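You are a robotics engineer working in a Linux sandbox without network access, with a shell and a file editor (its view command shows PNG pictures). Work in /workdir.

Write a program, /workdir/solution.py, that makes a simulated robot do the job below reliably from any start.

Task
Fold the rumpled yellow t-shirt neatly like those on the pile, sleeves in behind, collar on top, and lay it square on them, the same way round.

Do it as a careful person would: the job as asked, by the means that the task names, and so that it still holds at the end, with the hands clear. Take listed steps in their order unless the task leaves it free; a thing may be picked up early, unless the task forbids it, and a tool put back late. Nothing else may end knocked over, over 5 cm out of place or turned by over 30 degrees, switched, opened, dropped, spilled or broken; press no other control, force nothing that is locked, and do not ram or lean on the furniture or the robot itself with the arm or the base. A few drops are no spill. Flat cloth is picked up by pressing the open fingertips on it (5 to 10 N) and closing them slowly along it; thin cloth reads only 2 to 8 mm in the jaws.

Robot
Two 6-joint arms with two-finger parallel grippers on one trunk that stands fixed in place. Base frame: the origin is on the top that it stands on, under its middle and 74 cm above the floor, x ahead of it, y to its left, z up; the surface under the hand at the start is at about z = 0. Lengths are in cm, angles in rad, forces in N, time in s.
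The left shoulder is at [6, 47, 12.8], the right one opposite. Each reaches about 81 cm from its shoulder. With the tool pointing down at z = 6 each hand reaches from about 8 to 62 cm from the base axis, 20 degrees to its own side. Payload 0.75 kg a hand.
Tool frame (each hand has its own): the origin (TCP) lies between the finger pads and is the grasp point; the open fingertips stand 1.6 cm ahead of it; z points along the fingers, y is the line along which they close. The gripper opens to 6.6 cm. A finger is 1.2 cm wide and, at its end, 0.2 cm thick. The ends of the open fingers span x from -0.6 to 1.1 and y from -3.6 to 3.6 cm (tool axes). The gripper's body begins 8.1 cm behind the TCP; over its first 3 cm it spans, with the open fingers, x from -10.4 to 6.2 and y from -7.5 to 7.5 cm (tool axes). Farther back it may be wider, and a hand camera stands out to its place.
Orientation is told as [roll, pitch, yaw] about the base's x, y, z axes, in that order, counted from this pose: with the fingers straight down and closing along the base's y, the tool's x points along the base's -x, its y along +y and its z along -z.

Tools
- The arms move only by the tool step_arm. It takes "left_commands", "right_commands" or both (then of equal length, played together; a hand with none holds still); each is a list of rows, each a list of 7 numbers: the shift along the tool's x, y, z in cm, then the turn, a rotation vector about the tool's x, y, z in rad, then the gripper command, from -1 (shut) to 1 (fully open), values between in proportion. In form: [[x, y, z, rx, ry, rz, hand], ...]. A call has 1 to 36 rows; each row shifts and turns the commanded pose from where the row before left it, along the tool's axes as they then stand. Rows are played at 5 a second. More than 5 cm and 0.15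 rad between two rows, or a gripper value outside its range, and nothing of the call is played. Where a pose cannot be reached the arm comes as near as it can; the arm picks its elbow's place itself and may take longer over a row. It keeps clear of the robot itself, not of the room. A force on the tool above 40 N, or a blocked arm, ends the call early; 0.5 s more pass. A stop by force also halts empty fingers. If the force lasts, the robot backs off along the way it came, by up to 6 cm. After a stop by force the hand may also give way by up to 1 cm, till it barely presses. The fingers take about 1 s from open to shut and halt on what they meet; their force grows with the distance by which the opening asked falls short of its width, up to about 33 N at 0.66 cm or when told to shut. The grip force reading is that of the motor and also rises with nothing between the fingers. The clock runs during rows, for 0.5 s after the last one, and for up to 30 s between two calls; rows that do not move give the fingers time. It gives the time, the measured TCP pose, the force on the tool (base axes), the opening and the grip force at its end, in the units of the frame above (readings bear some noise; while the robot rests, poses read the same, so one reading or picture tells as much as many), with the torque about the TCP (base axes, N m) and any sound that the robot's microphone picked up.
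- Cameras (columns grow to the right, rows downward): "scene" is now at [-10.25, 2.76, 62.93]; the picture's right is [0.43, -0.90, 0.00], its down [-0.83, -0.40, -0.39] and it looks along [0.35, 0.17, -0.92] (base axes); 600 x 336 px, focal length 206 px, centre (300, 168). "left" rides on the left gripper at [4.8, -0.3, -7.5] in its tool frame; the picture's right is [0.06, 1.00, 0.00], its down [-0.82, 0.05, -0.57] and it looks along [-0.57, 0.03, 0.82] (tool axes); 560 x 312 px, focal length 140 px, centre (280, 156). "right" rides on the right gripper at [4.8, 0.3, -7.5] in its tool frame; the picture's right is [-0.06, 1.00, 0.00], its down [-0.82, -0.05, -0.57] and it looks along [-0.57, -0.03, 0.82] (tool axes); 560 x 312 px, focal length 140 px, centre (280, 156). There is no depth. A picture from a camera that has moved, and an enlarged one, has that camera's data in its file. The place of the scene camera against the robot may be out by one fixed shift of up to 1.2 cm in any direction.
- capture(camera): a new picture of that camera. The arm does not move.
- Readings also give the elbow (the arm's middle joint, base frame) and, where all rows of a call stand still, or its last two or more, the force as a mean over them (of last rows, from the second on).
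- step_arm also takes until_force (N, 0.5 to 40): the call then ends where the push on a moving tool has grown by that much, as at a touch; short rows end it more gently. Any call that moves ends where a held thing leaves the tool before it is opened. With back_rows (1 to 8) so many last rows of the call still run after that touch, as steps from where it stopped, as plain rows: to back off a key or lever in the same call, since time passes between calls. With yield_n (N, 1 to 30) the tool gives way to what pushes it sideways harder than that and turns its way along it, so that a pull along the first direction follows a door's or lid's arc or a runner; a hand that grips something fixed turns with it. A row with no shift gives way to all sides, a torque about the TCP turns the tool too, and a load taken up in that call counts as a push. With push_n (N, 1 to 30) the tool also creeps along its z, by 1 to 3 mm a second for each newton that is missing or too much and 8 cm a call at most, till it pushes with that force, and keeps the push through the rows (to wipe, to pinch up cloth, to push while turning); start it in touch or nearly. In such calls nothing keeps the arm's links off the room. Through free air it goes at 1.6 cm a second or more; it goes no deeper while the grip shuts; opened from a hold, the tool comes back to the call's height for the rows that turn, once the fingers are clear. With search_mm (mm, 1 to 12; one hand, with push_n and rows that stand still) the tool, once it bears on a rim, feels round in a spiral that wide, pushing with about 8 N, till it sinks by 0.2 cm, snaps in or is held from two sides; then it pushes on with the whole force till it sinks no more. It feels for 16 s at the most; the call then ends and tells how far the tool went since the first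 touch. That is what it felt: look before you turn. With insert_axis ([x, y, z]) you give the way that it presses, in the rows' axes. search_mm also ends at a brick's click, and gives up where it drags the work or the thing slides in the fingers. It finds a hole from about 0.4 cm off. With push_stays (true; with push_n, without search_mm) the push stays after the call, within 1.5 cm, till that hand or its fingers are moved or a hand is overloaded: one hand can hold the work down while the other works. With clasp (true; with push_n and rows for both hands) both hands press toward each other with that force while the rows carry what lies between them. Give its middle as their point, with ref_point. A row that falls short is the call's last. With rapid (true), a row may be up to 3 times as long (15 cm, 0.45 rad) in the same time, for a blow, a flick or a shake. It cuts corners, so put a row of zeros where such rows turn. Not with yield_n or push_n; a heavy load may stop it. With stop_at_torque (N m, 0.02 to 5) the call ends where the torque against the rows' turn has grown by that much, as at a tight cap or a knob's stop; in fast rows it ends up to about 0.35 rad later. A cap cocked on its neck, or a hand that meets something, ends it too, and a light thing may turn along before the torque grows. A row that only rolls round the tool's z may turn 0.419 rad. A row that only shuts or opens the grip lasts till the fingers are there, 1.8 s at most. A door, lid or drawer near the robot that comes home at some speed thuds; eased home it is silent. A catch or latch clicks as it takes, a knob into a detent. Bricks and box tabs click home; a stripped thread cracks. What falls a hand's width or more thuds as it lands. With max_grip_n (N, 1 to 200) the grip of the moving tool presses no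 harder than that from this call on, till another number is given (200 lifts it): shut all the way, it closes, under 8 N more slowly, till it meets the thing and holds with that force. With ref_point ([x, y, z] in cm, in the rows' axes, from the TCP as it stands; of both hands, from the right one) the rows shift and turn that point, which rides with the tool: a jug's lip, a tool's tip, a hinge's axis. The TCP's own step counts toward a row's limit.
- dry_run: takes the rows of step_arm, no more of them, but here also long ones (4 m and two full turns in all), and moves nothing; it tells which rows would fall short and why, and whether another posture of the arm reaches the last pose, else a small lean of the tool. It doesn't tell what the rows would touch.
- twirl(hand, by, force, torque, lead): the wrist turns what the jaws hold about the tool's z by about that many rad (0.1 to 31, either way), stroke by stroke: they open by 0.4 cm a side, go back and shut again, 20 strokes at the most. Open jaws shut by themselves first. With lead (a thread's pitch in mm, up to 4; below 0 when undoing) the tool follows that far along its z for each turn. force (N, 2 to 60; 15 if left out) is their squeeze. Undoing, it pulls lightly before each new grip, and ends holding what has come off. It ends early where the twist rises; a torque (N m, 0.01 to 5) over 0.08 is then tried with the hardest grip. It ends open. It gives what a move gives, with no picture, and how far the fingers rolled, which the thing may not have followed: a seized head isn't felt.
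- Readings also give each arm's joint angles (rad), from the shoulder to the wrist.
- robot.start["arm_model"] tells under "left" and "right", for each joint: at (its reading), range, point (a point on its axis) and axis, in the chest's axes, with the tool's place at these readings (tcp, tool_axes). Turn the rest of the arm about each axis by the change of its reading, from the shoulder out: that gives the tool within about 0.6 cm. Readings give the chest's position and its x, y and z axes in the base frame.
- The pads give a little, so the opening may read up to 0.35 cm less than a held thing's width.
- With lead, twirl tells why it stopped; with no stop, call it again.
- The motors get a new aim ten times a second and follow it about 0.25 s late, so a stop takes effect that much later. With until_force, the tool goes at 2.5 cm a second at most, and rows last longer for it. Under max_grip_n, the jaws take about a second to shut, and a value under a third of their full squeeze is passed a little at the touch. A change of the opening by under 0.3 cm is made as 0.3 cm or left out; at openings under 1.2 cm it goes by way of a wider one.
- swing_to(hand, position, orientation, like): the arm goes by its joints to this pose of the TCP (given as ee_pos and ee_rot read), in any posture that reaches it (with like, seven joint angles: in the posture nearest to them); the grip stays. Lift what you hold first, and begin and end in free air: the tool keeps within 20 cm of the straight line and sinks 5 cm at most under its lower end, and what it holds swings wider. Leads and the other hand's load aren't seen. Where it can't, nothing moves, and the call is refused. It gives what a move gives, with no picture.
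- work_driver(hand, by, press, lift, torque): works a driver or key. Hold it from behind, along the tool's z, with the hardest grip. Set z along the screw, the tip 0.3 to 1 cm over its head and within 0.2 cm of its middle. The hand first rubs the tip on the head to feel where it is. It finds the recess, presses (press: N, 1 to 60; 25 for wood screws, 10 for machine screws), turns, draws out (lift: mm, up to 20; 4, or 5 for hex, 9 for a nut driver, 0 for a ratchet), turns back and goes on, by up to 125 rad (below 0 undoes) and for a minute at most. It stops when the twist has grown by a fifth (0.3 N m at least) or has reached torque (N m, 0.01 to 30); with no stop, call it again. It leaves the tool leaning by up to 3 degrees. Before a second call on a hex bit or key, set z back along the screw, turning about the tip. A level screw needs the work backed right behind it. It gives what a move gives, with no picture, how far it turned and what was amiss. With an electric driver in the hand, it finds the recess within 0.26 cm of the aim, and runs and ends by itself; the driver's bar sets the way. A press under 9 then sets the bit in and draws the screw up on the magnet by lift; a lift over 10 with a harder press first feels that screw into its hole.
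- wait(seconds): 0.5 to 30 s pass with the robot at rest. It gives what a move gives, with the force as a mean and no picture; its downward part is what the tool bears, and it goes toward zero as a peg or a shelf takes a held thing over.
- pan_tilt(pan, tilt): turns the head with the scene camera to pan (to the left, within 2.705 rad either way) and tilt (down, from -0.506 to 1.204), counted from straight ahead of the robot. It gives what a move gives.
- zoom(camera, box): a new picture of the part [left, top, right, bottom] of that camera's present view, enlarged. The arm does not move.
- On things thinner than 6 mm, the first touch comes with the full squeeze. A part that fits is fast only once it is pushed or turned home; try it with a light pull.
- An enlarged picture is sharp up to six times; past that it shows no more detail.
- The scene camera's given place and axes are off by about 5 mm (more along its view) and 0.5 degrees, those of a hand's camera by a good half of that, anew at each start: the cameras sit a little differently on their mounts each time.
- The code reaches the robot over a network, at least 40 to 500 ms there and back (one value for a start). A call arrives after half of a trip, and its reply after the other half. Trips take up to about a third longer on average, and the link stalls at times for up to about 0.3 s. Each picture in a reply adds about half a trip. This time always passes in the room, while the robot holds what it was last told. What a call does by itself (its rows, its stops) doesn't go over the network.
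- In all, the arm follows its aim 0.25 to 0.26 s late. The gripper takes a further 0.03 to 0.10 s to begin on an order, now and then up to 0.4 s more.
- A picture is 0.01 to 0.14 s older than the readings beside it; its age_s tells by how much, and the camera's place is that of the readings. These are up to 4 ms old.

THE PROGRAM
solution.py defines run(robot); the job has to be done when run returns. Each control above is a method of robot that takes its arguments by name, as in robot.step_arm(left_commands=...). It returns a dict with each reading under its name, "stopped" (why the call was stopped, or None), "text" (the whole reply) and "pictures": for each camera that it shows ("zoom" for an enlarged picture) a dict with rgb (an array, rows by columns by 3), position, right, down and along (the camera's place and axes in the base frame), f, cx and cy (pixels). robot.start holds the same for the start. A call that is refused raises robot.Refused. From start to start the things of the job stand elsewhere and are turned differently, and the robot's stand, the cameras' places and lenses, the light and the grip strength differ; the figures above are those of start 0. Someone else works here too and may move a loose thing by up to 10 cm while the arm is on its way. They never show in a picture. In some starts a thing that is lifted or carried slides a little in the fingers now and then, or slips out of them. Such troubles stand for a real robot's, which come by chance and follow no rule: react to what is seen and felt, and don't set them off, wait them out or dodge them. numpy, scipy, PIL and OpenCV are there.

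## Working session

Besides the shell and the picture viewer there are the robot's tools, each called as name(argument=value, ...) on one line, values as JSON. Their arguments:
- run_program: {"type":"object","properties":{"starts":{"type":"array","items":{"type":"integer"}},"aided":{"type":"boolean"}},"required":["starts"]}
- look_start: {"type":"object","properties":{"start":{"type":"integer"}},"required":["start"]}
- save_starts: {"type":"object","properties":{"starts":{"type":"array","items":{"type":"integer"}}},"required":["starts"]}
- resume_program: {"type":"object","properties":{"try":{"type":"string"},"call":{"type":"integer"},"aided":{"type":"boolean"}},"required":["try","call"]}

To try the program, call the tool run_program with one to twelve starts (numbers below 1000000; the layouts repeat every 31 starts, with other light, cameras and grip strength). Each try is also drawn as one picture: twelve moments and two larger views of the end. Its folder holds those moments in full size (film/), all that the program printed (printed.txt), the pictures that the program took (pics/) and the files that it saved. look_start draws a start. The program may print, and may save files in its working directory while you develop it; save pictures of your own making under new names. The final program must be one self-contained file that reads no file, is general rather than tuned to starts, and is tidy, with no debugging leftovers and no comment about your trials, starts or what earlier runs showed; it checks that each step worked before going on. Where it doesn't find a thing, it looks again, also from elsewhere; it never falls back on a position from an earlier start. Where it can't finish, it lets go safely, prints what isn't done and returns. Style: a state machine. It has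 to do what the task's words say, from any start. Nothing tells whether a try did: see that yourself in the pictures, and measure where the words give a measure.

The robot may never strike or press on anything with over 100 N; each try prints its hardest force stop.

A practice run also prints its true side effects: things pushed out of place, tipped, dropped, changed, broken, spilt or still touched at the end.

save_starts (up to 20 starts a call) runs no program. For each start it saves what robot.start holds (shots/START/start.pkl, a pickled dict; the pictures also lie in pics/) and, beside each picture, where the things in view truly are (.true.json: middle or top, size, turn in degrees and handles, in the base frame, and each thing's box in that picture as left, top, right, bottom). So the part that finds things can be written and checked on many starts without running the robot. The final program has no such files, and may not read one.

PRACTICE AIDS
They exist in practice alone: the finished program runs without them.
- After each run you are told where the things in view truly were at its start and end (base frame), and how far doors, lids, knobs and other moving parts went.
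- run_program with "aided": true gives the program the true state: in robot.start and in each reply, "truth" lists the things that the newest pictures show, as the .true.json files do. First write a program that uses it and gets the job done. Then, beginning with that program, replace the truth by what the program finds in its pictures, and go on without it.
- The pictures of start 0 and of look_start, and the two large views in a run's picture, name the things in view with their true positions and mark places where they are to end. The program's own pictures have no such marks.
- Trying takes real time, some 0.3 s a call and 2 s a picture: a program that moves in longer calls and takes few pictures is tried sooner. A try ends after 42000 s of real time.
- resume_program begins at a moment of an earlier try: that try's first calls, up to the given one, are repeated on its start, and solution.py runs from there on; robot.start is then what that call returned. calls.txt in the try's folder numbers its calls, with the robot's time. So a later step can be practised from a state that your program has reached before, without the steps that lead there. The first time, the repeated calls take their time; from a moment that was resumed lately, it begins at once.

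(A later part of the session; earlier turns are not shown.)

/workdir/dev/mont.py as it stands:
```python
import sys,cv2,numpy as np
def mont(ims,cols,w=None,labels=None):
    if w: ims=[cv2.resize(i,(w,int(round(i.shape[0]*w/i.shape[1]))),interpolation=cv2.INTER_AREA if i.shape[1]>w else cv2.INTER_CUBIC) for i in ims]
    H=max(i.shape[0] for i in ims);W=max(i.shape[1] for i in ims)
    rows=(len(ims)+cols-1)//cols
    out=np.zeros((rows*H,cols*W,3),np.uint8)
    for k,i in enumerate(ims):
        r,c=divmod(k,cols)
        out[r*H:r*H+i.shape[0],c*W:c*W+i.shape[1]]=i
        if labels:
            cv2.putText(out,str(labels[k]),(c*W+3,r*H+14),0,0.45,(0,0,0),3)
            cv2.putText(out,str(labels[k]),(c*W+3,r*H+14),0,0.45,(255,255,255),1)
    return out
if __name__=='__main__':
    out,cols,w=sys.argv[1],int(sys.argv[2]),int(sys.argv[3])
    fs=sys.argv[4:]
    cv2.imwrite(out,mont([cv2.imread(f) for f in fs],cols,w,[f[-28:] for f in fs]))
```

```bash
cd /workdir; cat dev/exp9.py dev/spy.py dev/draw.py dev/fake.py dev/sheet.py; cat /tmp/ft/t9.py; ls runs | tail -30
```

```text
from spy import *
H=math.pi/2
NV=43.2; SHIRT=OUTLINE-(0,NV)
FLAT=np.vstack([resampled(SHIRT,5),lattice((-8,0,8),(-33,-22,-11))])
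def fold_spots(g): return both_ways((g*9.4,-3.3),(g*9.0,-41.2))
PROF=dict(A=np.array([(41,35.5),(35,32),(29,25.5),(23,18.5),(16,13),(10,8.2),(5,4.5),(0,1.2)]),B=np.array([(37,35.5),(32,32),(16,16.5),(8,8.7),(0,1.2)]))
UP2=dict(H=np.array([(1,5),(4,10),(8,14),(12,15.3),(19,15.3)]),L=np.array([(1,5),(4,9.5),(8,12),(14,12)]),X=np.array([(1,5),(4,10),(8,14),(13,16),(18,16),(22,14.5)]))
TRANS=dict(E=np.array([(31,24),(31,18),(20,16),(12,10),(5,4.5),(0,1.8)]),P=np.array([(27,24),(22,21),(11,11.5),(0,1.8)]),M=np.array([(30,24),(28,20.5),(20,17.5),(10,9),(0,1.8)]))
class X(Dbg):
    def __init__(S,robot,V):
        S.r=Spy(robot); S.V=V; S.arms=Arms(S.r); S.eyes=Eyes(S.r); S.hands=Hands(S.arms); S.t0=time.time()
        S.nre=0; S.dots=[]; S.last=None; S.nlay=0
    def look(S,tag,park=True,F=None):
        if park: S.hands.park()
        S.eyes.capture(); S.eyes.find_pile(); S.sight=s=S.eyes.find_shirt(); t=S.T()
        if s is None: raise Setback('no shirt')
        print(f'[{S.r.n}] {S.r.t:.0f}s look {tag} area={s.silhouette.area:.0f}',t and (t['own_corners'],t['neck'],t['lies_open'],t['top_z']),flush=True)
        if F is None: C=Canvas(s.view,s.silhouette.centre)
        else:
            C=Canvas(s.view,None,26,9,.8,Frame(F.world((0,-21)),F.angle))
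            for u in(-9.4,9.4): C.dot(F.world([(u,v) for v in range(-44,3,3)]),(255,255,255),1)
            l=F.local(s.silhouette.outline); vs=(-41,-33,-25,-19,-13,-7,-4); print('   edges',farthest(l,0,-1,vs),farthest(l,0,1,vs),'ends',farthest(l,1,-1,(-7,0,7)),farthest(l,1,1,(-5.3,0,5.3)))
        for p,c in S.dots: C.dot(p[:2],c)
        S.dots=[]; S.save(tag,C.im); return s.silhouette
    def calibrate(S):
        e=S.eyes; e.turn_head(); S.hands.go(Hands.REST,dict.fromkeys(SIDES,0.0)); bg=e.capture(); L=[]
        for x,y,t in ((18,28,.6),(45,25,.1)):
            S.hands.go({s:outward(s,(x,y*SIGN[s],11),t) for s in SIDES})
            for s in SIDES:
                tip,R=S.arms.pose(s); p=e.enlarge(tip,7); m=fingertip_pixel(View(p),bg,tip,R)
                if m is not None: L.append((p,tip,m))
        e.correction,err=camera_correction(L); print('cal',len(L),e.correction[:3],err,list(e.correction))
        S.hands.park(); e.table=Table(e.capture()); e.find_pile(); S.floor=Floor(e); S.pile_side='left' if e.pile.frame.origin[1]>0 else 'right'
        S.survey()
    def survey(S):
        t=time.process_time(); S.gp=-1 if S.eyes.pile.frame.v[0]>0 else 1; S.strips={}; pr=PROF[S.V['prof']]
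        for g in(1,-1):
            fp=np.vstack([FLAT[g*FLAT[:,0]<9],lattice([g*10.5],np.linspace(-43,-2,8)),lattice([-g*28],(-10,-17)),lattice([-g*19],(-43,-32))]); pl=Places(S.floor,fp)
            later=np.minimum(*(pl.pair(sp)+pl.pair(sp,(g*19,0),15) for sp in fold_spots(-g)))
            mid={s:(S.gp*SIGN[s]*7,-22) for s in SIDES}; later+=pl.pair(mid)+pl.pair(mid,(0,14),24)+snug_cost({s:pl.world(p) for s,p in mid.items()})
            later+=.3*wrapped(pl.angles-S.eyes.pile.frame.angle)**2
            for k,sp in enumerate(fold_spots(g)): S.strips[g,k]=pl.best(later+pl.lay(sp,(g,0),pr))
        print('   strips',{k:(round(c,1),F.world((0,-21)).round().tolist(),round(math.degrees(F.angle))) for k,(c,F) in S.strips.items()})
        S.flats={}
        for way in(1,-1):
            pl=Places(S.floor,np.vstack([FLAT,lattice((-12,0,12),[-47 if way>0 else 5])]))
            nxt=np.min([c+pl.pair(fold_spots(g)[k]) for (g,k),(c,_) in S.strips.items()],0)
            S.flats[way]=pl,nxt-nxt.min()+.5*pl.either((-13,-41.5 if way>0 else -4),(13,-41.5 if way>0 else -4))
        print('   survey cpu %.1f'%(time.process_time()-t))
    def plan(S,starts,legs,tw=1.): return Plan(S.eyes.pile,starts,legs,tw)
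    def pinch(S,plan,op,tag,sides=None):
        poses={s:p for s,p in plan.starts.items() if sides is None or s in sides}
        print('   plan',tag,'cost %.1f'%plan.cost,{s:[(round(math.degrees(yaw_of(R))),round(math.degrees(np.linalg.norm(lean_of(R))))) for _,R in [plan.starts[s]]+[l[s][-1] for l in plan.legs]] for s in plan.starts},flush=True)
        if plan.cost>60: raise Setback('plan too costly')
        S.hands.pinch(poses,op); S.note('pinch '+tag,list(poses)); S.dots+=[(S.arms.place(s),(0,0,255)) for s in poses]
    def lay_legs(S,first,spots,way,profile):
        lay={s:lay_points(spots[s],way,profile) for s in SIDES}
        up={s:at_height(first[s],max(first[s][2],3)+1) for s in SIDES}
        a,b=(unit(d['left']-d['right'])[:2] for d in(up,{s:lay[s][0] for s in SIDES}))
        lift=lift_points(up,{s:lay[s][0] for s in SIDES})
        return [{s:np.vstack([up[s],lift[s]]) for s in SIDES},{s:lay[s][1:] for s in SIDES}]
    def release(S,how,way,op=3.2):
        a=S.arms
        if how=='spread':
            a.move({s:[(a.aim[s][0]-(a.place(s)[2]+.2)*UP,None)] for s in SIDES},speed=1)
            a.play({s:[(*a.aim[s],o) for o in(1.3,2.4,op+.3)] for s in SIDES}); S.hands.let_go(SIDES,op+.3)
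        elif how=='brush': S.hands.let_go(SIDES,3,3.5*way)
        elif how=='slim': S.hands.let_go(SIDES,1.5,3*way)
        else: S.hands.let_go(SIDES,op)
    def shake_out(S,sil):
        a=S.arms; S.last='shake'; S.nlay=0
        tips=sorted(tips_of(sil),key=lambda t:-(-0.1*t[2]+np.linalg.norm(sil.outline[t[0]]-sil.centre))); k,inw,_=tips[S.nre%min(3,len(tips))]; S.nre+=1
        pin=Pinch(sil.outline[k]+2.3*inw,heading(inw)+H,0.5,0.7); opts=[]; pl=Places(S.floor,lattice((-6,0,6),np.arange(-50,1,6.25)))
        for s in SIDES:
            c,F=pl.best(sum(pl.pair({s:(0,0),OTHER[s]:(0,v)}) for v in(-48,-36))+reach_cost(s,pl.world((0,-55)),53)+2*(1-SIGN[s]*pl.v[:,1]))
            lay=lay_points(F.origin,F.v,slope_down(51,4,6)); g=pin.point
            P=S.plan({s:pin},[{s:np.array([at_height(g,14),at_height((3*g+lay[0])/4,38),lay[0]])},{s:lay[1:]}],0.1); opts.append((c+P.cost+4*(s==S.pile_side),s,F,P))
        c,s,F,P=min(opts,key=lambda o:o[0]); o=OTHER[s]; print('   trail',[round(x[0],1) for x in opts],F.origin,np.degrees(F.angle))
        S.pinch(P,4,'tip'); S.hands.carry(P.legs[:1],4.5,rest=3); S.hands.carry(P.legs[1:],4)
        sil=S.look('trail',False); l=F.local(sil.outline); tip=sil.outline[l[:,1].argmin()]
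        near=sil.grid.points()[sil.mask]; near=near[np.linalg.norm(near-tip,axis=1)<4]; inw=unit(near.mean(0)-tip); pin=Pinch(tip+2.0*inw,heading(inw)+H,0.3,1)
        d=min(np.linalg.norm(a.place(s)-pin.point)+4,51); opts=[]; pr=slope_down(30,6,1.5); pl=Places(S.floor,lattice(np.linspace(-d/2,d/2,7),(-30,-22,-15,-7,0)))
        for k in (1,-1):
            sp={sd:(-k*SIGN[sd]*d/2,0) for sd in SIDES}; uc=sp[s][0]
            c,G=pl.best(pl.lay(sp,(0,1),pr)+pl.either((.8*uc,-14),(-.1*uc,-26))+1.5*(1-k*pl.v[:,0])); opts.append((c+8*(k!=S.V['k']),G,sp))
        c,G,sp=min(opts,key=lambda o:o[0]); print('   d',d,[round(x[0],1) for x in opts],G.origin,np.degrees(G.angle))
        P=S.plan({s:a.aim[s],o:pin},S.lay_legs({s:a.aim[s][0],o:pin.point},{x:G.world(sp[x]) for x in SIDES},G.v,pr),0.3)
        S.pinch(P,3.2,'low',[o]); S.hands.carry(P.legs[:1],4,rest=3); S.hands.carry(P.legs[1:],3.5); S.hands.let_go(SIDES)
    def flat_lay(S,pins,spots,way,op,tag,flip):
        pr=slope_down(40,S.V['drag']); pl,nxt=S.flats[way]; opts=[]
        for pp,sp in zip(both_ways(*pins),both_ways(*spots)):
            first={s:p.point for s,p in pp.items()}; c0=float(pair_cost({s:p[:2] for s,p in first.items()}))
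            c,G=pl.best(nxt+pl.lay(sp,(0,way),pr)); opts.append((c0+c,c,pp,sp,G,first))
        best=min(o[0] for o in opts); plans=[]
        for tot,c,pp,sp,G,first in opts:
            if tot<best+15:
                P=S.plan(pp,S.lay_legs(first,{s:G.world(sp[s]) for s in SIDES},way*G.v,pr),.7); plans.append((tot+P.cost,P,G))
        c,P,G=min(plans,key=lambda o:o[0]); print('  ',tag,'flip',flip,[(round(o[0],1),round(o[1],1)) for o in opts],G.world((0,-21)),np.degrees(G.angle))
        S.pinch(P,op,tag); S.hands.carry(P.legs[:1],4,rest=3); S.note('hang',q=1); S.snap(tag+'hang',(S.arms.place('left')+S.arms.place('right'))/2-8*UP,20)
        S.hands.carry(P.legs[1:],3.5); S.dots+=[(S.arms.place(s),(255,0,0)) for s in SIDES]; S.release('plain' if flip else S.V['flatrel'],way*G.v,op); S.last=tag; S.nlay+=1; S.G=G
    def shoulder_lay(S,sil,C):
        u,inset,across,op=S.V['sh']; pa=S.sight.print_area(C,(0,-14),(8,9)); face=1 if pa>4 else -1; pins=[]; spots=[]
        for g in(1,-1):
            e=np.array([g*u,np.interp(u,*HALF_TOP.T)]); n=unit([-g*.45,-1]); p=C.world(e); q=sil.nearest_edge(p)
            if np.linalg.norm(q-p)<2: p=q
            nw=C.world(n)-C.origin; pins.append(Pinch(p+inset*nw,heading(nw)+(0 if across else H),.3,2)); spots.append((e+inset*n)*(face,1)-(face*g*(-.3 if across else .7),0))
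        print('   print',pa); S.flat_lay(pins,spots,1,op,'shoulder',face<0)
    def hem_lay(S,corners,angle,up):
        face=1 if up else -1; w=np.linalg.norm(corners[0]-corners[1]); h=float(np.clip(w-1,23,25.5))/2
        S.flat_lay([Pinch(c,angle+(H if up else 0),.3,3) for c in corners],[(face*g*(h+(0 if up else .8)),-41.5) for g in(1,-1)],-1,3.2,'hem',not up)
    def fold_one(S,T):
        V=S.V; opts=[]; pr=PROF[V['prof']]; C=T.collar; F=T.frame
        for (g,k),(c,G) in S.strips.items():
            pts=both_ways(C.world((g*9.4,-3.3)),T.near_hem(g,6.3,2.0))[k]; opts.append((c+float(pair_cost(pts)),g,k,G,pts))
        opts.sort(key=lambda o:o[0]); plans=[]
        for c,g,k,G,pts in opts[:2]:
            d=np.linalg.norm(pts['left']-pts['right']); sp={s:np.array(p) for s,p in fold_spots(g)[k].items()}
            top=max(sp,key=lambda s:sp[s][1]); sp[top][1]=-3.3+V['stretch']/2; sp[OTHER[top]][1]=sp[top][1]-max(d,36.8)-V['stretch']
            pins={s:Pinch(pts[s],F.angle+H,.3,8) for s in SIDES}; ends={s:G.world(sp[s]) for s in SIDES}
            P=S.plan(pins,S.lay_legs({s:p.point for s,p in pins.items()},ends,g*G.u,pr),3); plans.append((c+P.cost,P,g,G,ends,d))
        c,P,g,G,ends,d=min(plans,key=lambda o:o[0]); print('   fold1',[(round(o[0],1),o[1],o[2]) for o in opts],[round(p[0],1) for p in plans],'d',d)
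        S.pinch(P,V['op'],'fold1'); S.dots=[]; S.hands.carry(P.legs[:1],3.5,rest=3); S.note('hang',q=1); S.snap('f1hang',(S.arms.place('left')+S.arms.place('right'))/2-10*UP,22)
        S.hands.carry(P.legs[1:],V['speed']); S.end_fold(ends,g*G.u,G,'f1'); return g,G
    def end_fold(S,ends,way,G,tag):
        S.arms.settle({s:at_height(p,S.V['zend']) for s,p in ends.items()}); S.note(tag+'laid'); print('   hands',[G.local(S.arms.place(s)) for s in SIDES]); S.dots+=[(S.arms.place(s),(255,0,0)) for s in SIDES]
        S.snap(tag+'held',hands=['left']); S.release(S.V['rel'],way)
    def refind(S,sil,G):
        cs=[(e+.05*np.linalg.norm(C.origin-G.origin)+.5*abs(wrapped(C.angle-G.angle)),e,C) for e,C in likely_collars(sil,8)]; _,e,C=min(cs,key=lambda c:c[0])
        print('   collar %.2f'%e,G.local(C.origin),'%.0f'%math.degrees(wrapped(C.angle-G.angle)),'print',G.local(S.sight.print.mean(0)) if len(S.sight.print) else None)
        if np.linalg.norm(C.origin-G.origin)>4: C=Frame(G.world((0,farthest(G.local(sil.outline),1,1,[0])[0])),G.angle)
        return C
    def fold_two(S,g,G):
        V=S.V; sil=S.look('f1',F=G); C=S.refind(sil,G); F=Frame(C.origin,G.angle); E=Edge(F.local(sil.outline),0,g,-38,-7); F=Frame(C.origin,G.angle-math.atan(E.slope))
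        l=F.local(sil.outline); E=Edge(l,0,g,-38,-7); hem=Edge(l,1,-1,-10 if g>0 else 2,-2 if g>0 else 10); e=g*E.offset; print('   edge1 %.1f rough %.2f hem %.1f'%(e,E.roughness,hem.offset))
        ut=-g*((9.2+18.6-e)/2); uh=-g*(18.0-e); uh=(uh+ut+g*.4)/2; top=(ut,-3.3); low=(uh,hem.at(uh)+2.0); up=UP2[V['up']]; dn=np.array([up[-1]*(.75,.75)+(0,.3),up[-1]*(.5,.5)+(0,.5),up[-1]*(.25,.25)+(0,.8),(0,1.2)]); plans=[]
        for sp in both_ways(top,low):
            c=float(pair_cost({s:F.world(p) for s,p in sp.items()}))
            if c>60: continue
            ends={s:F.world(np.add(p,(0,V['stretch']*.4*(1 if p is top else -1)))) for s,p in sp.items()}
            P=S.plan({s:Pinch(F.world(p),F.angle+H,.3,8) for s,p in sp.items()},[{s:lay_points(ends[s],-g*F.u,pr) for s in SIDES} for pr in(up,dn)],3); plans.append((c+P.cost,P,ends))
        c,P,ends=min(plans,key=lambda o:o[0]); S.pinch(P,V['op'],'fold2'); S.hands.carry(P.legs[:1],2.5,rest=2); S.snap('f2top',hands=['left']); S.hands.carry(P.legs[1:],2.5); S.end_fold(ends,-g*F.u,F,'f2'); return F
    def transfer(S,G):
        a=S.arms; e=S.eyes; V=S.V; sil=S.look('f2',F=G); C=S.refind(sil,G); F=Frame(C.origin,G.angle); l=F.local(sil.outline); Es=[Edge(l,0,g,-38,-7) for g in(-1,1)]
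        F=Frame(F.world(((Es[0].offset+Es[1].offset)/2,0)),G.angle-math.atan((Es[0].slope+Es[1].slope)/2)); l=F.local(sil.outline); vm=1-V['mid']; us=[farthest(l,0,g,[vm])[0] for g in(-1,1)]
        u0,w=(us[0]+us[1])/2,(us[1]-us[0])/2; hw=max(w-V['inset'],6); Pf=e.pile.frame; print('   strip',u0,w,[round(E.roughness,2) for E in Es])
        sp={s:np.array((u0+S.gp*SIGN[s]*hw,vm)) for s in SIDES}; pins={s:Pinch(F.world(sp[s]),F.angle,.6,8) for s in SIDES}; st=V['tstretch']/2
        up={s:lay_points(F.world(sp[s]+(S.gp*SIGN[s]*st,0)),-F.v,np.array([(1,4),(5,10),(10,17),(14,24)])) for s in SIDES}
        pr=TRANS[V['trans']]+(0,Pile.HEIGHT); ends={s:Pf.world((u0/2+S.gp*SIGN[s]*(hw+st),-10.3)) for s in SIDES}; lay={s:lay_points(ends[s],-Pf.v,pr) for s in SIDES}
        far=OTHER[S.pile_side]; off=lay[far]-SHOULDER[far]; over=np.maximum(np.linalg.norm(off,axis=1)-76.5,0); over[-1]=0; print('   over',over)
        lay={s:lay[s]-at_height(unit(off[:,:2])*over[:,None],0.) for s in SIDES}
        legs=[up,lift_points({s:up[s][-1] for s in SIDES},{s:lay[s][0] for s in SIDES}),{s:lay[s][1:] for s in SIDES}]
        P=S.plan(pins,legs,4); S.pinch(P,V['top'],'middle'); c=lambda:(a.place('left')+a.place('right'))/2-11*UP
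        S.hands.carry(P.legs[:1],2.5); S.hands.carry(P.legs[1:2],2.5,rest=3); S.note('above',q=1); S.snap('above',c(),18,['right'])
        S.hands.carry(P.legs[2:],2); a.settle({s:lay[s][-1] for s in SIDES}); S.note('onpile',q=1); S.snap('onpile',hands=['right'])
        S.release(V['rel'],-Pf.v); S.hands.park(); e.capture()
        v=e.close_up(at_height(Pf.origin,7),17); C=Canvas(v,Pf.origin,20,11,8,Pf); C.dot(resampled(e.pile.corners()[:4,:2],1.5),(0,0,255),1); S.save('end',C.im); t=S.T()
        print('END',t and (t['top_z'],t['lies_open'],Pf.local(np.array(t['own_corners']+[t['neck']])).tolist(),Pf.local(np.array(t['corners'])).round(1).tolist()),flush=True)
        s=S.pile_side; q=at_height(Pf.origin,7); S.hands.go({s:outward(s,q+at_height(10*unit((SHOULDER[s]-q)[:2]),7),.9)}); S.save('side',S.r.capture(camera=s)['pictures'][s]['rgb'][:,124:436,::-1].copy()); S.hands.park()
    def run(S):
        S.calibrate(); loop=0
        while S.r.t<S.V['cap']+45:
            try:
                sil=S.look(f'L{loop}'); loop+=1; ce,C=likely_collars(sil)[0]; hems=likely_hems(sil); T=None; late=S.r.t>S.V['cap']
                if S.last in('shoulder','hem'): hems=sorted([(c-5*(np.linalg.norm(F.origin-S.G.world((0,-43)))<9),F,w) for c,F,w in hems],key=lambda h:h[0])
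                print('   collar %.2f'%ce,'hems',[round(float(h[0]),1) for h in hems[:3]])
                if ce<.3 and sil.area>900:
                    T=Trunk(sil,C); pa=S.sight.print_area(C,(0,-15)); print('   trunk len %.1f wid %.1f rough %.2f print %.0f skew %.0f'%(T.length,T.width,T.roughness,pa,math.degrees(wrapped(T.frame.angle-C.angle))))
                    if pa>30 and (T.length>41 and T.width>27.5 and T.roughness<.8 or (late or S.nlay>2) and T.length>38 and T.width>25): break
                if hems and hems[0][0]<3.5 and not(S.last=='hem' and ce<.3):
                    _,F,w=hems[0]; S.hem_lay([F.world((g*(w/2-2.3),1.7)) for g in(1,-1)],F.angle,S.sight.print_area(F,(0,28))>10)
                elif ce<.28 and sil.area>550 and S.nlay<4: S.shoulder_lay(sil,C)
                else: S.shake_out(sil)
            except Setback as x:
                S.note('SETBACK '+str(x),q=1); print(S.r.last.get('text','')[:300]); S.snap('setback')
                try: S.hands.let_go(SIDES)
                except Setback: pass
        else: return
        S.transfer(S.fold_two(*S.fold_one(T)))
V1,V2,V3=(12.5,1.5,0,3.),(12.5,1.3,1,3.2),(10.5,1.4,0,3.)
BASE=dict(cap=150,k=1,drag=6,sh=V1,flatrel='spread',prof='A',op=3.2,stretch=1.6,speed=2.5,zend=1.0,rel='brush',up='H',mid=23.2,inset=2.3,top=4.,tstretch=1.,trans='E')
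VAR={2:dict(),5:dict(sh=V2,rel='slim',trans='P'),14:dict(sh=V3,k=-1,prof='B',up='L',trans='M'),24:dict(op=4.2,up='X',rel='slim',top=5.),
 4:dict(sh=V2,k=-1,op=2.4,trans='M'),9:dict(sh=V3,rel='slim',up='X',trans='P',stretch=3),15:dict(k=-1,flatrel='plain',prof='B',trans='P',top=5.),25:dict(sh=V2,up='L',op=4.2,stretch=.5),
 21:dict(sh=V3,op=2.4,rel='slim',inset=1.8),28:dict(prof='B',stretch=3,trans='M',speed=4),30:dict(sh=V2,k=-1,up='X',zend=.6,speed=1.5),12:dict(sh=V3,flatrel='plain',zend=.6,trans='P')}
def run(robot):
    sys.stdout=open('log.txt','w'); no=int(re.findall(r'start(\d+)',os.getcwd())[-1]); x=X(robot,{**BASE,**VAR.get(no,{})}); print(VAR.get(no))
    try: x.run()
    except Exception: traceback.print_exc(file=sys.stdout); x.note('CRASH',q=1); print((x.r.last or {}).get('text','')[:400])
    sys.stdout.flush()
import sys,os,re,time,pickle,traceback; sys.path.insert(0,'/workdir/dev')
from draw import *
np.set_printoptions(precision=1,suppress=True,linewidth=200)
class Spy:
    def __init__(S,r): S.r=r; S.start=r.start; S.Refused=r.Refused; S.n=0; S.truth=r.start.get('truth'); S.t=r.start.get('time',0); S.last=None
    def __getattr__(S,k):
        f=getattr(S.r,k)
        def g(**a):
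            o=f(**a); S.n+=1; S.t=o.get('time',S.t)
            if k=='step_arm': S.last=o
            if o.get('truth') : S.truth=o['truth']
            if o.get('stopped'): print('   STOP',S.n,o['stopped'],flush=True)
            return o
        return g
class Dbg:
    k=0
    def note(S,tag,sides=SIDES,q=False):
        a=S.arms; o=f'[{S.r.n}] {S.r.t:.0f}s/{time.time()-S.t0:.0f} {tag}'
        for s in sides:
            o+=f" | {s[0]} {a.place(s)} e={a.place(s)-a.aim[s][0]} w={a.width(s)}"
            if q: o+=f" q={np.array(a.reading[s+'_joint angles'])[[0,1,3,4,5,6]]} F={np.array(a.reading[s+'_ft_force'])}"
        print(o,flush=True)
    def T(S):
        for t in S.r.truth or []:
            if t['name']=='yellow t-shirt': return t
    def save(S,tag,im): S.k+=1; cv2.imwrite(f'd{S.k:02d}_{tag}.png',im)
    def snap(S,tag,pt=None,m=20,hands=()):
        e=S.eyes
        if pt is None: S.save(tag,e.capture().rgb[:,130:470,::-1].copy())
        else:
            e.turn_head(0,0.85); e.capture(); S.save(tag,e.enlarge(np.array([pt+m*UP*.7,pt-m*UP*.7]),m*.6)['rgb'][:,132:468,::-1].copy()); e.turn_head()
        for s in hands: S.save(tag+'_'+s,S.r.capture(camera=s)['pictures'][s]['rgb'][:,100:460,::-1].copy())
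import numpy as np, cv2, json
from sol import *
def loadview(f,corr=np.zeros(6)):
    d=json.load(open(f[:-4]+'.json')); d['rgb']=cv2.imread(f)[...,::-1].copy(); return View(d,corr)
class Canvas:
    def __init__(S,view,c,half=32,ppc=7,z=0.4,frame=None):
        S.f=frame or Frame(c,0); S.half=half; S.ppc=ppc
        t=(np.arange(2*half*ppc)+.5)/ppc-half
        S.im=view.sample(view.rgb,at_height(S.f.world(np.stack(np.meshgrid(t,-t),-1)),z))[...,::-1].copy()
    def px(S,p): l=S.f.local(p); return np.round(np.stack([l[...,0]+S.half,S.half-l[...,1]],-1)*S.ppc-.5).astype(np.int32)
    def line(S,p,col,closed=True): cv2.polylines(S.im,[S.px(np.array(p))],closed,col,1,cv2.LINE_AA)
    def dot(S,p,col,r=3):
        for q in np.atleast_2d(S.px(np.array(p))): cv2.circle(S.im,tuple(map(int,q)),r,col,-1)
    def text(S,t,row=0):
        for c,w in(((0,0,0),3),((255,255,255),1)): cv2.putText(S.im,t,(3,S.im.shape[0]-6-15*row),0,0.42,c,w)
    def fit(S,f,col=(0,0,255)):
        S.line(f.world(resampled(OUTLINE,0.7)),col); S.dot(f.world(NECK),col)
# kinematic stand-in robot for smoke tests: replays given pictures
import sys,pickle,numpy as np,cv2,json; sys.path.insert(0,'/workdir/dev')
from sol import *
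class Fake:
    class Refused(Exception): pass
    def __init__(S,s,shape=None):
        S.start=pickle.load(open(f'/workdir/shots/{s}/start.pkl','rb')); S.D=pickle.load(open(f'/workdir/runs/006_start{s}/D.pkl','rb')); S.R={k:v for k,v in S.start.items() if k!='pictures'}; S.t=0; S.shape=shape; S.maxspan=0
    def out(S,**k): return {**S.R,'time':S.t,'stopped':None,**k}
    def pan_tilt(S,pan,tilt): return S.out()
    def wait(S,seconds): return S.out()
    def pic(S):
        p=dict(S.D['scene']); im=p['rgb'].copy()
        if S.shape is not None:
            v=View(p); m=patches(yellow(im)); pile=max(top_of_pile(v),key=lambda q:q[1].area)[1].centre; pp=v.pixel(at_height(pile,6.2)).astype(int)
            for q in m:
                if not q[pp[1],pp[0]]: im[widened(q,5)]=im[110,300]
            cv2.fillPoly(im,[v.pixel(at_height(S.shape,.5)).astype(np.int32)],(220,170,50))
        p['rgb']=im; return p
    def capture(S,camera): return S.out(pictures={'scene':S.pic()})
    def zoom(S,camera,box):
        p=S.pic(); k=min(600/(box[2]-box[0]),336/(box[3]-box[1])); c=np.array([box[0]+box[2],box[1]+box[3]])/2; t=np.array([300,168])-k*c
        p['rgb']=cv2.warpAffine(p['rgb'],np.array([[k,0,t[0]],[0,k,t[1]]]),(600,336)); p['f']*=k; p['cx']=p['cx']*k+t[0]; p['cy']=p['cy']*k+t[1]
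        return S.out(pictures={'zoom':p})
    def step_arm(S,**k):
        for s in SIDES:
            rows=k.get(s+'_commands')
            if not rows: continue
            assert len(rows)<=36
            p=np.array(S.R[s+'_ee_pos'],float); R=Rotation.from_euler('xyz',S.R[s+'_ee_rot']).as_matrix()@TOOL_DOWN
            for r in rows:
                assert np.linalg.norm(r[:3])<=5 and np.linalg.norm(r[3:6])<=.15,r
                p=p+R@r[:3]; R=R@turn(r[3:6]); sp,b,_=arm_posture(s,p+R@FINGERTIP,R); assert sp<59,(s,p,sp)
            S.R[s+'_ee_pos']=p.tolist(); S.R[s+'_ee_rot']=Rotation.from_matrix(R@TOOL_DOWN).as_euler('xyz').tolist(); S.R[s+'_grip_width']=max(.3,(rows[-1][6]+1)*3.3); n=len(rows)
        S.t+=n*.2+.7; return S.out()
import sys,glob,cv2,numpy as np,re
sys.path.insert(0,'/workdir/dev')
from mont import mont
# sheet.py run starts(comma) regex cols width
run,starts,pat,cols,w=sys.argv[1],sys.argv[2].split(','),sys.argv[3],int(sys.argv[4]),int(sys.argv[5])
ims=[];lab=[]
for s in starts:
    for f in sorted(glob.glob(f'/workdir/runs/{run}_start{s}/d[0-9]*.png')):
        n=f.split('/')[-1][1:-4]
        if re.search(pat,n): im=cv2.imread(f); ims.append(cv2.resize(im,(w,w),interpolation=cv2.INTER_AREA)); lab.append(f'{s}:{n}')
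cv2.imwrite('/workdir/view/a.png',mont(ims,cols,None,lab)); print(len(ims))
import sys; sys.path.insert(0,'/workdir/dev')
from fake import *; import exp9
from exp9 import *
exp9.camera_correction=lambda L:(np.zeros(6),0)
X.snap=lambda *a,**k:None
Fake.capture=lambda S,camera:S.out(pictures={camera:S.pic()})
r=Fake(int(sys.argv[1])); x=X(r,{**BASE,**VAR.get(int(sys.argv[2]),{})}); x.calibrate(); sil=x.look('a'); t=time.time()
x.shake_out(sil); print('T',time.time()-t); t=time.time()
r.shape=Frame((14,16),math.pi*1.1).world(SHIRT); sil=x.look('b'); ce,C=likely_collars(sil)[0]; print(ce,C.origin); x.shoulder_lay(sil,Frame((14,16),math.pi*1.1)); print('T',time.time()-t); t=time.time()
r.shape=x.G.world(SHIRT); sil=x.look('c'); _,F,w=likely_hems(sil)[0]; x.hem_lay([F.world((g*(w/2-2.3),1.7)) for g in(1,-1)],F.angle,True); print('T',time.time()-t); t=time.time()
r.shape=x.G.world(SHIRT); sil=x.look('d'); T=Trunk(sil,x.G); print(T.length,T.width,T.roughness); g,G=x.fold_one(T); print('T',time.time()-t); t=time.time()
r.shape=G.world(np.stack([g*np.minimum(g*SHIRT[:,0],9.4),SHIRT[:,1]],-1)); F=x.fold_two(g,G)
r.shape=G.world(np.stack([np.clip(SHIRT[:,0],-9.4,9.4),SHIRT[:,1]],-1)); x.transfer(F); print('T',time.time()-t)
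007_start30
007_start43
007_start44
007_start5
008_start12
009_start16
010_start0
010_start11
010_start14
010_start15
010_start2
010_start21
010_start24
010_start25
010_start28
010_start4
010_start5
010_start9
011_start12
011_start14
011_start15
011_start2
011_start21
011_start24
011_start25
011_start28
011_start30
011_start4
011_start5
011_start9
```

```bash
cd /workdir; cat runs/011_start30/log.txt | cut -c1-260; cat runs/011_start30/calls.txt | cut -c1-150 | tail -70; python dev/sheet.py 011 30 . 5 330
```

```text
{'sh': (12.5, 1.3, 1, 3.2), 'k': -1, 'up': 'X', 'zend': 0.6, 'speed': 1.5}
cal 4 [ 0.5  0.2 -0.2] 0.30581225443107923 [np.float64(0.5168633721147213), np.float64(0.2433492594133489), np.float64(-0.17125898564700032), np.float64(0.00633169785619154), np.float64(-0.006986214889673178), np.float64(0.01341620185520986)]
   strips {(1, 0): (7.3, [36.0, 12.0], 38), (1, 1): (16.0, [17.0, 13.0], -68), (-1, 0): (10.9, [30.0, 20.0], 15), (-1, 1): (10.1, [27.0, 16.0], -60)}
   survey cpu 0.2
[13] 14s look L0 area=357 ([[13.5, 10.4, 0.1], [12.4, 17.0, 0.1], [11.7, 21.1, 0.5], [15.5, 2.4, 0.1]], [16.3, 22.4, 0.1], 0.24, 7.3)
   collar 0.32 hems [52.4]
   trail [1.2, 6.9] [30.5 48.1] 75.0
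   plan tip cost 0.3 {'left': [(-67, 0), (-64, 84), (-32, 36)]}
[15] 23s/470 pinch tip | l [16.6  1.1 -0.1] e=[-0.2 -0.2  0.6] w=0.34
[19] 32s look trail area=557 ([[28.5, 28.3, 0.2], [16.2, 10.1, 0.4], [16.9, 15.9, 0.1], [32.1, 49.3, 5.7]], [21.1, 33.5, 1.4], 0.34, 9.3)
   d 43.010285172197825 [9.8, 1.6] [21.2 21.4] 150.0
   plan low cost 0.3 {'left': [(-32, 36), (-29, 60), (-25, 24)], 'right': [(90, 10), (67, 24), (60, 0)]}
[22] 42s/1935 pinch low | r [16.5 12.4  0.1] e=[ 0.4 -0.1  0.6] w=0.22
[29] 58s look L1 area=957 ([[37.5, 12.7, 0.9], [10.0, 1.9, 0.2], [44.8, 1.3, 0.7], [33.0, 42.8, 0.1]], [45.8, 27.7, 0.2], 0.63, 3.9)
   collar 0.12 hems [10.7, 17.7, 26.4]
   trunk len 37.8 wid 14.5 rough 4.77 print 14 skew 20
   print 14.166666666666666
   shoulder flip False [(264.0, 5.8), (20.1, 2.1)] [34.1 14. ] 0.0
   plan shoulder cost 2.8 {'left': [(-42, 15), (-52, 24), (-45, 12)], 'right': [(57, 50), (46, 60), (47, 36)]}
[32] 74s/3313 pinch shoulder | l [38.4 36.7  0.4] e=[ 0.5 -0.4  0.6] w=0.31 | r [47.7 17.4  0.8] e=[0.7 0.4 0.6] w=0.22
[33] 79s/3550 hang | l [ 5.1 26.2 42.2] e=[-0.1 -0.1 -0.3] w=0.31 q=[ 1.9 -0.5  1.3 -0.3  2.   0.8] F=[ 3.4 -1.  -5.6] | r [ 5.1  2.9 40.5] e=[-0.   1.1 -2. ] w=0.22 q=[ 1.9  0.1  1.1 -0.9  1.4  1. ] F=[-0.5  4.7 -1.1]
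[45] 99s look L2 area=1348 ([[13.4, 28.9, 1.1], [12.3, 0.5, 1.6], [43.5, -2.9, 0.1], [39.4, 25.7, 2.2]], [54.2, 14.2, 0.2], 0.87, 2.6)
   collar 0.13 hems [-4.1, 8.7, 19.1]
   trunk len 42.7 wid 30.5 rough 0.12 print 55 skew 1
   fold1 [(7.6, 1, 0), (17.3, -1, 0), (17.6, 1, 1), (134.8, -1, 1)] [8.9, 27.8] d 37.18879562965835
   plan fold1 cost 1.3 {'left': [(-3, 20), (29, 24), (24, 12)], 'right': [(2, 0), (49, 84), (59, 12)]}
[48] 114s/4802 pinch fold1 | l [52.1  4.8  0.5] e=[ 0.7 -0.   0.6] w=0.22 | r [14.2  6.8 -0. ] e=[1.  0.4 0.6] w=0.34
[49] 120s/5207 hang | l [32.1 48.8 35.3] e=[ 0.3 -0.  -0.2] w=0.22 q=[-0.2 -0.5  1.6  0.2  1.6  0.3] F=[ 4.7 -2.   4.1] | r [ 1.4 26.2 34. ] e=[ 0.6  0.7 -1.5] w=0.32 q=[ 1.7  0.6  0.8 -0.4  0.3  1.1] F=[  3.3 -13.6  -3.8]
[56] 135s/6196 f1laid | l [57.  16.2  0.9] e=[ 0.4  0.1 -0. ] w=0.22 | r [26.1 -6.8  1. ] e=[0.7 0.4 0.6] w=0.31
   hands [array([ 9.6, -2.4]), array([  9.1, -40.9])]
[63] 143s look f1 area=1166 ([[12.0, 8.6, 0.9], [24.4, -7.4, 0.1], [45.1, 20.3, 0.1], [31.7, 37.5, 0.3]], [53.3, 24.1, 0.2], 0.77, 2.3)
   edges [-12.7 -13.2 -13.8 -14.3 -22.  -19.7 -15.5] [13.6 12.9 11.8 11.3 10.8 10.3 10.1] ends [-43.2 -43.2 -43.1] [ 0.3 -0.4  0.4]
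   collar 0.20 [1.5 0. ] 2 print [  1.9 -13.6]
   edge1 8.0 rough 0.14 hem -43.3
   plan fold2 cost 0.6 {'left': [(40, 0), (33, 36), (31, 12)], 'right': [(42, 0), (47, 0), (47, 0)]}
[66] 158s/6957 pinch fold2 | l [45.1 28.9  0.1] e=[ 0.9 -0.   0.6] w=0.4 | r [17.9  3.7 -0. ] e=[1.1 0.4 0.6] w=0.22
[71] 167s/7509 f2laid | l [45.2 29.4  0.6] e=[ 0.3 -0.4 -0.5] w=0.38 | r [17.3  3.2  0.7] e=[ 1.2 -0.2 -0.3] w=0.22
   hands [array([-9.9, -2.7]), array([ -9.8, -41.1])]
[78] 176s look f2 area=635 ([[22.2, -0.7, 0.3], [23.1, -4.8, 0.2], [40.1, 26.0, 0.1], [47.7, 20.5, 1.4]], [53.3, 25.7, 0.5], 0.44, 3.8)
   edges [-10.3 -10.5 -10.6 -10.7 -10.6 -11.  -11.1] [5.6 5.1 5.  4.9 4.1 3.7 3.5] ends [-41.2 -42.1  -0. ] [  1.    1.7 -19.4]
   collar 0.35 [-3.6  1.1] 5 print [ -2.8 -10.3]
   strip 0.1844788222619207 7.8374121473129765 [0.15, 0.24]
   over [3.9 2.8 0.  0.  0.  0. ]
   plan middle cost 22.7 {'left': [(-35, 35), (-35, 36), (-108, 84), (-106, 36)], 'right': [(-83, 30), (-65, 96), (-95, 48), (-55, 24)]}
14cat: runs/011_start30/calls.txt: No such file or directory
```

View /workdir/view/a.png

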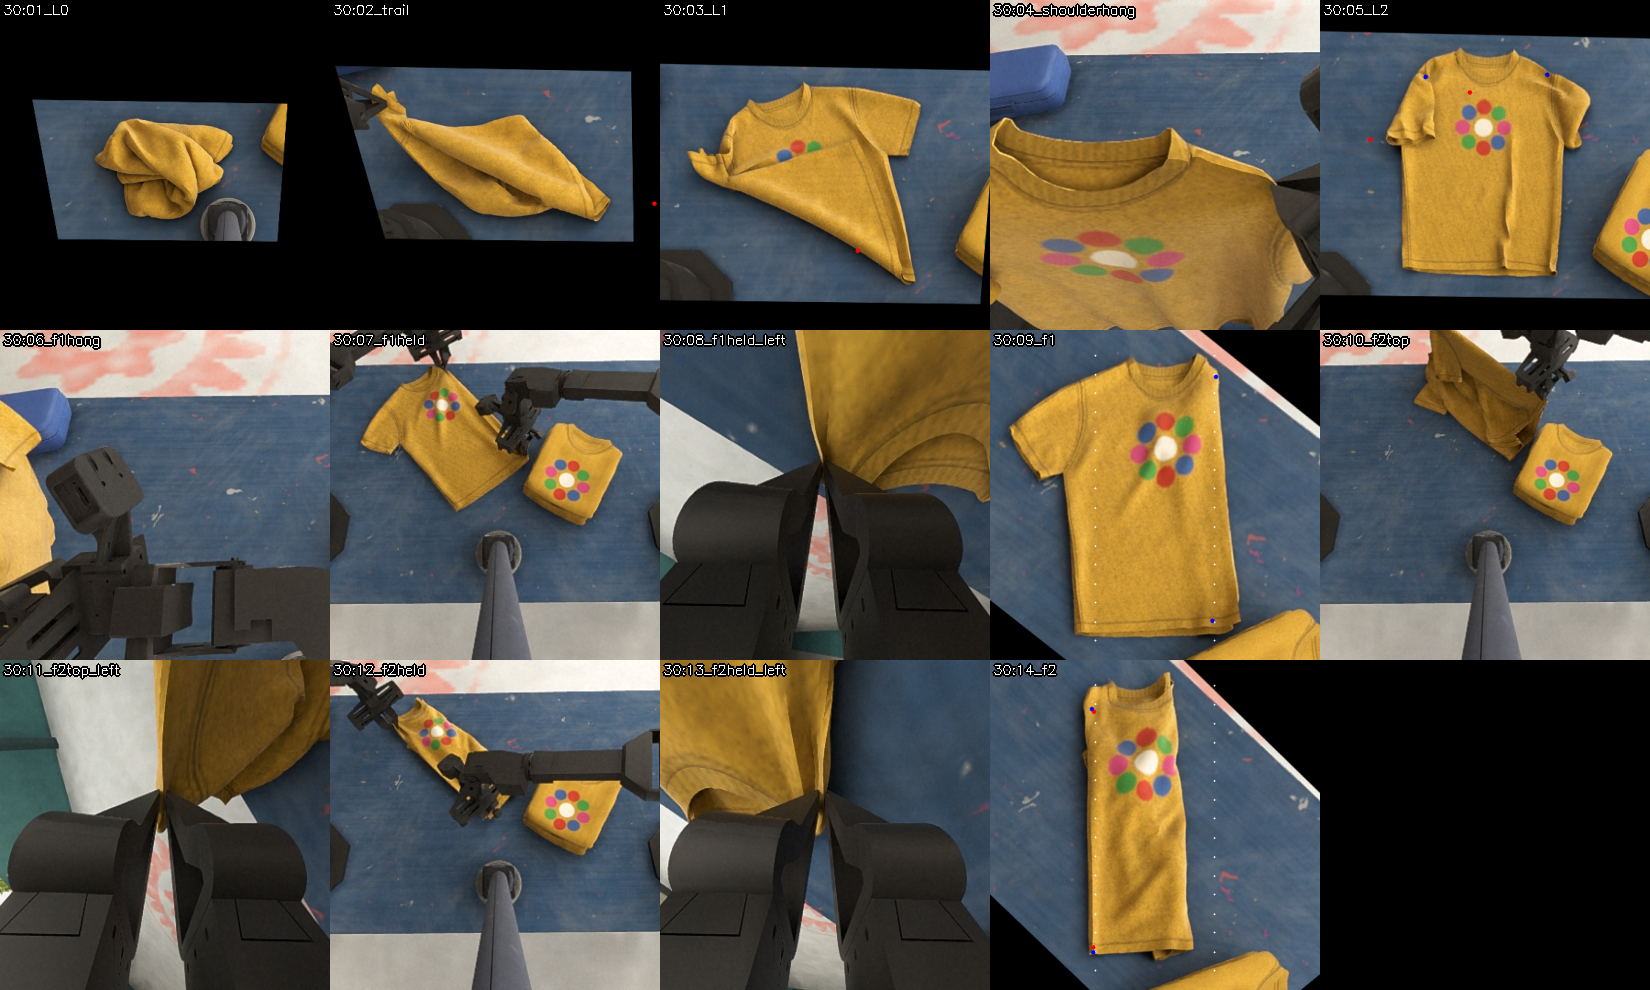

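```bash
cd /workdir; ls runs | head -30; ls runs/004_*; cat runs/004_*/calls.txt | cut -c1-200 | head -40; cat runs/004_*/printed.txt | cut -c1-400 | head -60
```

```text
003_start0
004_start12
005_start12
005_start13
005_start14
005_start16
006_start0
006_start1
006_start10
006_start13
006_start18
006_start19
006_start2
006_start23
006_start25
006_start28
006_start30
006_start5
007_start12
007_start13
007_start14
007_start16
007_start17
007_start19
007_start2
007_start25
007_start30
007_start43
007_start44
007_start5
calls.txt
film
film.png
pics
printed.txt
solution.py
1 1.6 s pan_tilt
2 1.8 s capture
3 5.0 s step_arm
4 5.9 s step_arm
5 6.8 s step_arm
6 7.7 s step_arm
7 8.0 s capture
8 9.3 s step_arm
9 9.5 s zoom
10 12.5 s step_arm
11 13.6 s step_arm
12 15.1 s step_arm
13 19.2 s step_arm
14 19.4 s capture
15 19.6 s zoom
16 21.1 s step_arm
17 21.2 s capture
18 21.5 s zoom
19 24.1 s step_arm
20 25.7 s pan_tilt
21 25.9 s capture
22 28.4 s step_arm
23 28.6 s capture
24 31.4 s wait
25 31.6 s capture
26 31.9 s capture
{'name': 'yellow t-shirt', 'centre': [17.2, 20.6, 2.6], 'corners': [[24.7, 29.4, 0.8], [8.4, 28.3, 0.5], [8.4, 15.9, 3.1], [22.8, 8.4, 0.7]], 'top_z': 7.3, 'own_corners': [[18.6, 19.3, 0.1], [17.7, 26.0, 0.1], [17.1, 30.1, 0.5], [20.4, 11.3, 0.1]], 'lies_open': 0.24, 'neck': [21.7, 31.2, 0.1]}
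[3] above t=5.0 real=8 | l p=[19.8 14.2 14.6] e=[ 0.2  0.5 -0.4] er=[ 0.02 -0.01  0.01] F=[-2.2, 5.3, -1.8] w=6.59 gf=0.2
[1.183, 0.037, 0.0, 1.805, -0.017, 1.318, 0.014] [-1.18340833  0.03506632  1.80623181  0.01835621  1.31855719 -0.01698997]
[4] zero t=5.9 real=10 | l p=[19.8 14.1 14.6] e=[ 0.2  0.5 -0.4] er=[ 0.02 -0.01  0.01] F=[-3.1, 6.4, -1.0] w=6.59 gf=0.0
[5] zero t=6.8 real=11 | l p=[19.8 14.1 14.6] e=[ 0.2  0.4 -0.4] er=[ 0.02 -0.01  0.01] F=[-3.3, 5.7, -1.0] w=6.59 gf=0.0
[6] zero t=7.7 real=13 | l p=[19.8 14.1 14.6] e=[ 0.2  0.4 -0.4] er=[ 0.02 -0.01  0.01] F=[-2.1, 5.8, -1.0] w=6.59 gf=0.0
[8] low t=9.3 real=19 | l p=[19.9 13.8  6.2] e=[0.3 0.1 0.2] er=[ 0.01 -0.01  0.  ] F=[-1.1, -1.5, 2.1] w=6.59 gf=0.0
  STOP step_arm stopped in row 11 (left hand): the force on the tool changed by as much as was asked; the commanded pose now lies on the row's line, as far along as the tool got
[10] touch t=12.5 real=74 | l p=[20.  13.6  2.2] e=[ 0.4 -0.1  2.2] er=[-0.   -0.02 -0.  ] F=[1.4, -1.1, 2.3] w=6.59 gf=0.1
time: 12.5
left_ee_pos: [19.96, 13.6, 2.22]
left_ee_rot: [0.014, -0.007, -1.185]
left_ft_force: [1.4, -1.1, 2.3]
left_wrist_torque: [-0.11, 0.14, -0.02]
left_grip_width: 6.59
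left_grasp_force: 0.1
left_joint angles: [1.183, 0.225, 0.0, 2.012, -0.017, 0.899, 0.007]
left_elbow: [10.71, 35.39, 40.69]
right_ee_pos: [39.47, -46.93, 20.22]
right_ee_rot: [0.0, 0.019, 0.007]
right_ft_force: [0.3, 1.1, 0.7]
right_wrist_torque: [0.04, 0.02, 0.0]
right_grip_width: 6.59
right_grasp_force: 0.0
right_joint angles: [0.002, -0.065, 0.0, 1.733, 0.0, 1.492, -0.007]
right_elbow: [9.99, -46.99, 43.09]
left joints allow a turn about the tool's z of: [2.967, -2.967]
chest position: [0.0, -0.01, 12.79]
chest axes: [[1.0, 0.0, 0.0], [0.0, 1.0, 0.0], [0.0, 0.0, 1.0]]
head pan, tilt: [0.0, 1.201]
stopped in row 11 (left hand): the force on the tool changed by as much as was asked; the commanded pose now lies on the row's line, as far along as the tool got
[11] zero t=13.6 real=99 | l p=[20.  13.6  2.2] e=[0. 0. 0.] er=[0. 0. 0.] F=[0.4, -0.1, 0.9] w=6.59 gf=0.0
[12] push t=15.1 real=130 | l p=[20.1 13.3  2.2] e=[ 0.1 -0.3 -0.1] er=[-0.01 -0.01 -0.  ] F=[-0.8, 1.8, 11.6] w=6.59 gf=0.1
.31]
right_wrist_torque: [0.06, -0.01, 0.03]
right_grip_width: 6.59
right_grasp_force: 0.1
right_joint angles: [0.002, -0.065, 0.0, 1.733, 0.0, 1.492, -0.007]
right_elbow: [9.99, -46.99, 43.09]
left joints allow a turn about the tool's z of: [2.967, -2.967]
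chest position: [0.0, -0.01, 12.79]
chest axes: [[1.0, 0.0, 0.0001], [0.0, 1.0, 0.0001], [-0.0001, -0.0001, 1.0]]
head pan, tilt: [0.0, 1.201]
[13] shut t=19.2 real=234 | l p=[20.  13.2  2.2] e=[ 0.1 -0.4 -0.1] er=[-0.02 -0.    0.  ] F=[-3.0, 3.5, 7.7] w=0.85 gf=18.3
0.14, 0.21]
right_wrist_torque: [0.02, -0.02, 0.02]
right_grip_width: 6.59
right_grasp_force: 0.1
right_joint angles: [0.002, -0.065, 0.0, 1.733, 0.0, 1.492, -0.007]
right_elbow: [9.99, -46.99, 43.09]
left joints allow a turn about the tool's z of: [2.967, -2.967]
chest position: [0.0, -0.01, 12.79]
chest axes: [[1.0, 0.0, 0.0001], [0.0, 1.0, 0.0], [-0.0001, 0.0, 1.0]]
head pan, tilt: [0.0, 1.201]
[16] lift t=21.1 real=284 | l p=[19.5 14.4  8.5] e=[-0.1  0.7 -1.5] er=[0.04 0.01 0.  ] F=[0.5, -0.8, -4.2] w=0.81 gf=17.4
[19] lift t=24.1 real=349 | l p=[34.7 15.1 33.7] e=[-0.3  0.1 -1.3] er=[ 0.03  0.01 -0.01] F=[-4.1, 3.1, -5.8] w=0.78 gf=17.1
{'name': 'yellow t-shirt', 'centre': [33.4, 16.2, 19.6], 'corners': [[39.3, 11.2, 33.3], [36.3, 25.5, 11.1], [25.7, 17.1, 0.6], [32.3, 6.2, 10.3]], 'top_z': 35.6, 'own_corners': [[37.3, 10.4, 13.3], [29.9, 12.6, 1.7], [26.9, 18.1, 0.2], [36.5, 11.8, 32.6]], 'lies_open': 0.13, 'neck': [38.9, 20.5, 16.6]}
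[22] lift t=28.4 real=424 | l p=[35.2 14.6 60.8] e=[ 0.2 -0.4 -1.2] er=[ 0.03  0.02 -0.  ] F=[-4.0, 4.2, -8.5] w=0.78 gf=16.8
{'name': 'yellow t-shirt', 'centre': [35.5, 13.4, 45.8], 'corners': [[42.5, 9.3, 41.0], [39.2, 18.8, 36.1], [30.0, 16.5, 32.9], [31.0, 6.6, 33.0]], 'top_z': 65.8, 'own_corners': [[36.2, 7.1, 43.4], [31.2, 9.9, 27.9], [29.3, 13.8, 24.4], [36.5, 11.6, 63.0]], 'lies_open': 0.11, 'neck': [41.3, 13.8, 42.6]}
{'name': 'yellow t-shirt', 'centre': [35.5, 13.3, 45.9], 'corners': [[42.8, 9.4, 41.2], [40.0, 18.2, 36.8], [30.0, 16.6, 33.0], [31.1, 6.7, 33.0]], 'top_z': 65.9, 'own_corners': [[36.6, 6.8, 43.5], [31.1, 10.1, 27.9], [29.3, 13.9, 24.4], [36.5, 11.6, 63.1]], 'lies_open': 0.11, 'neck': [41.4, 13.7, 42.7]}
```

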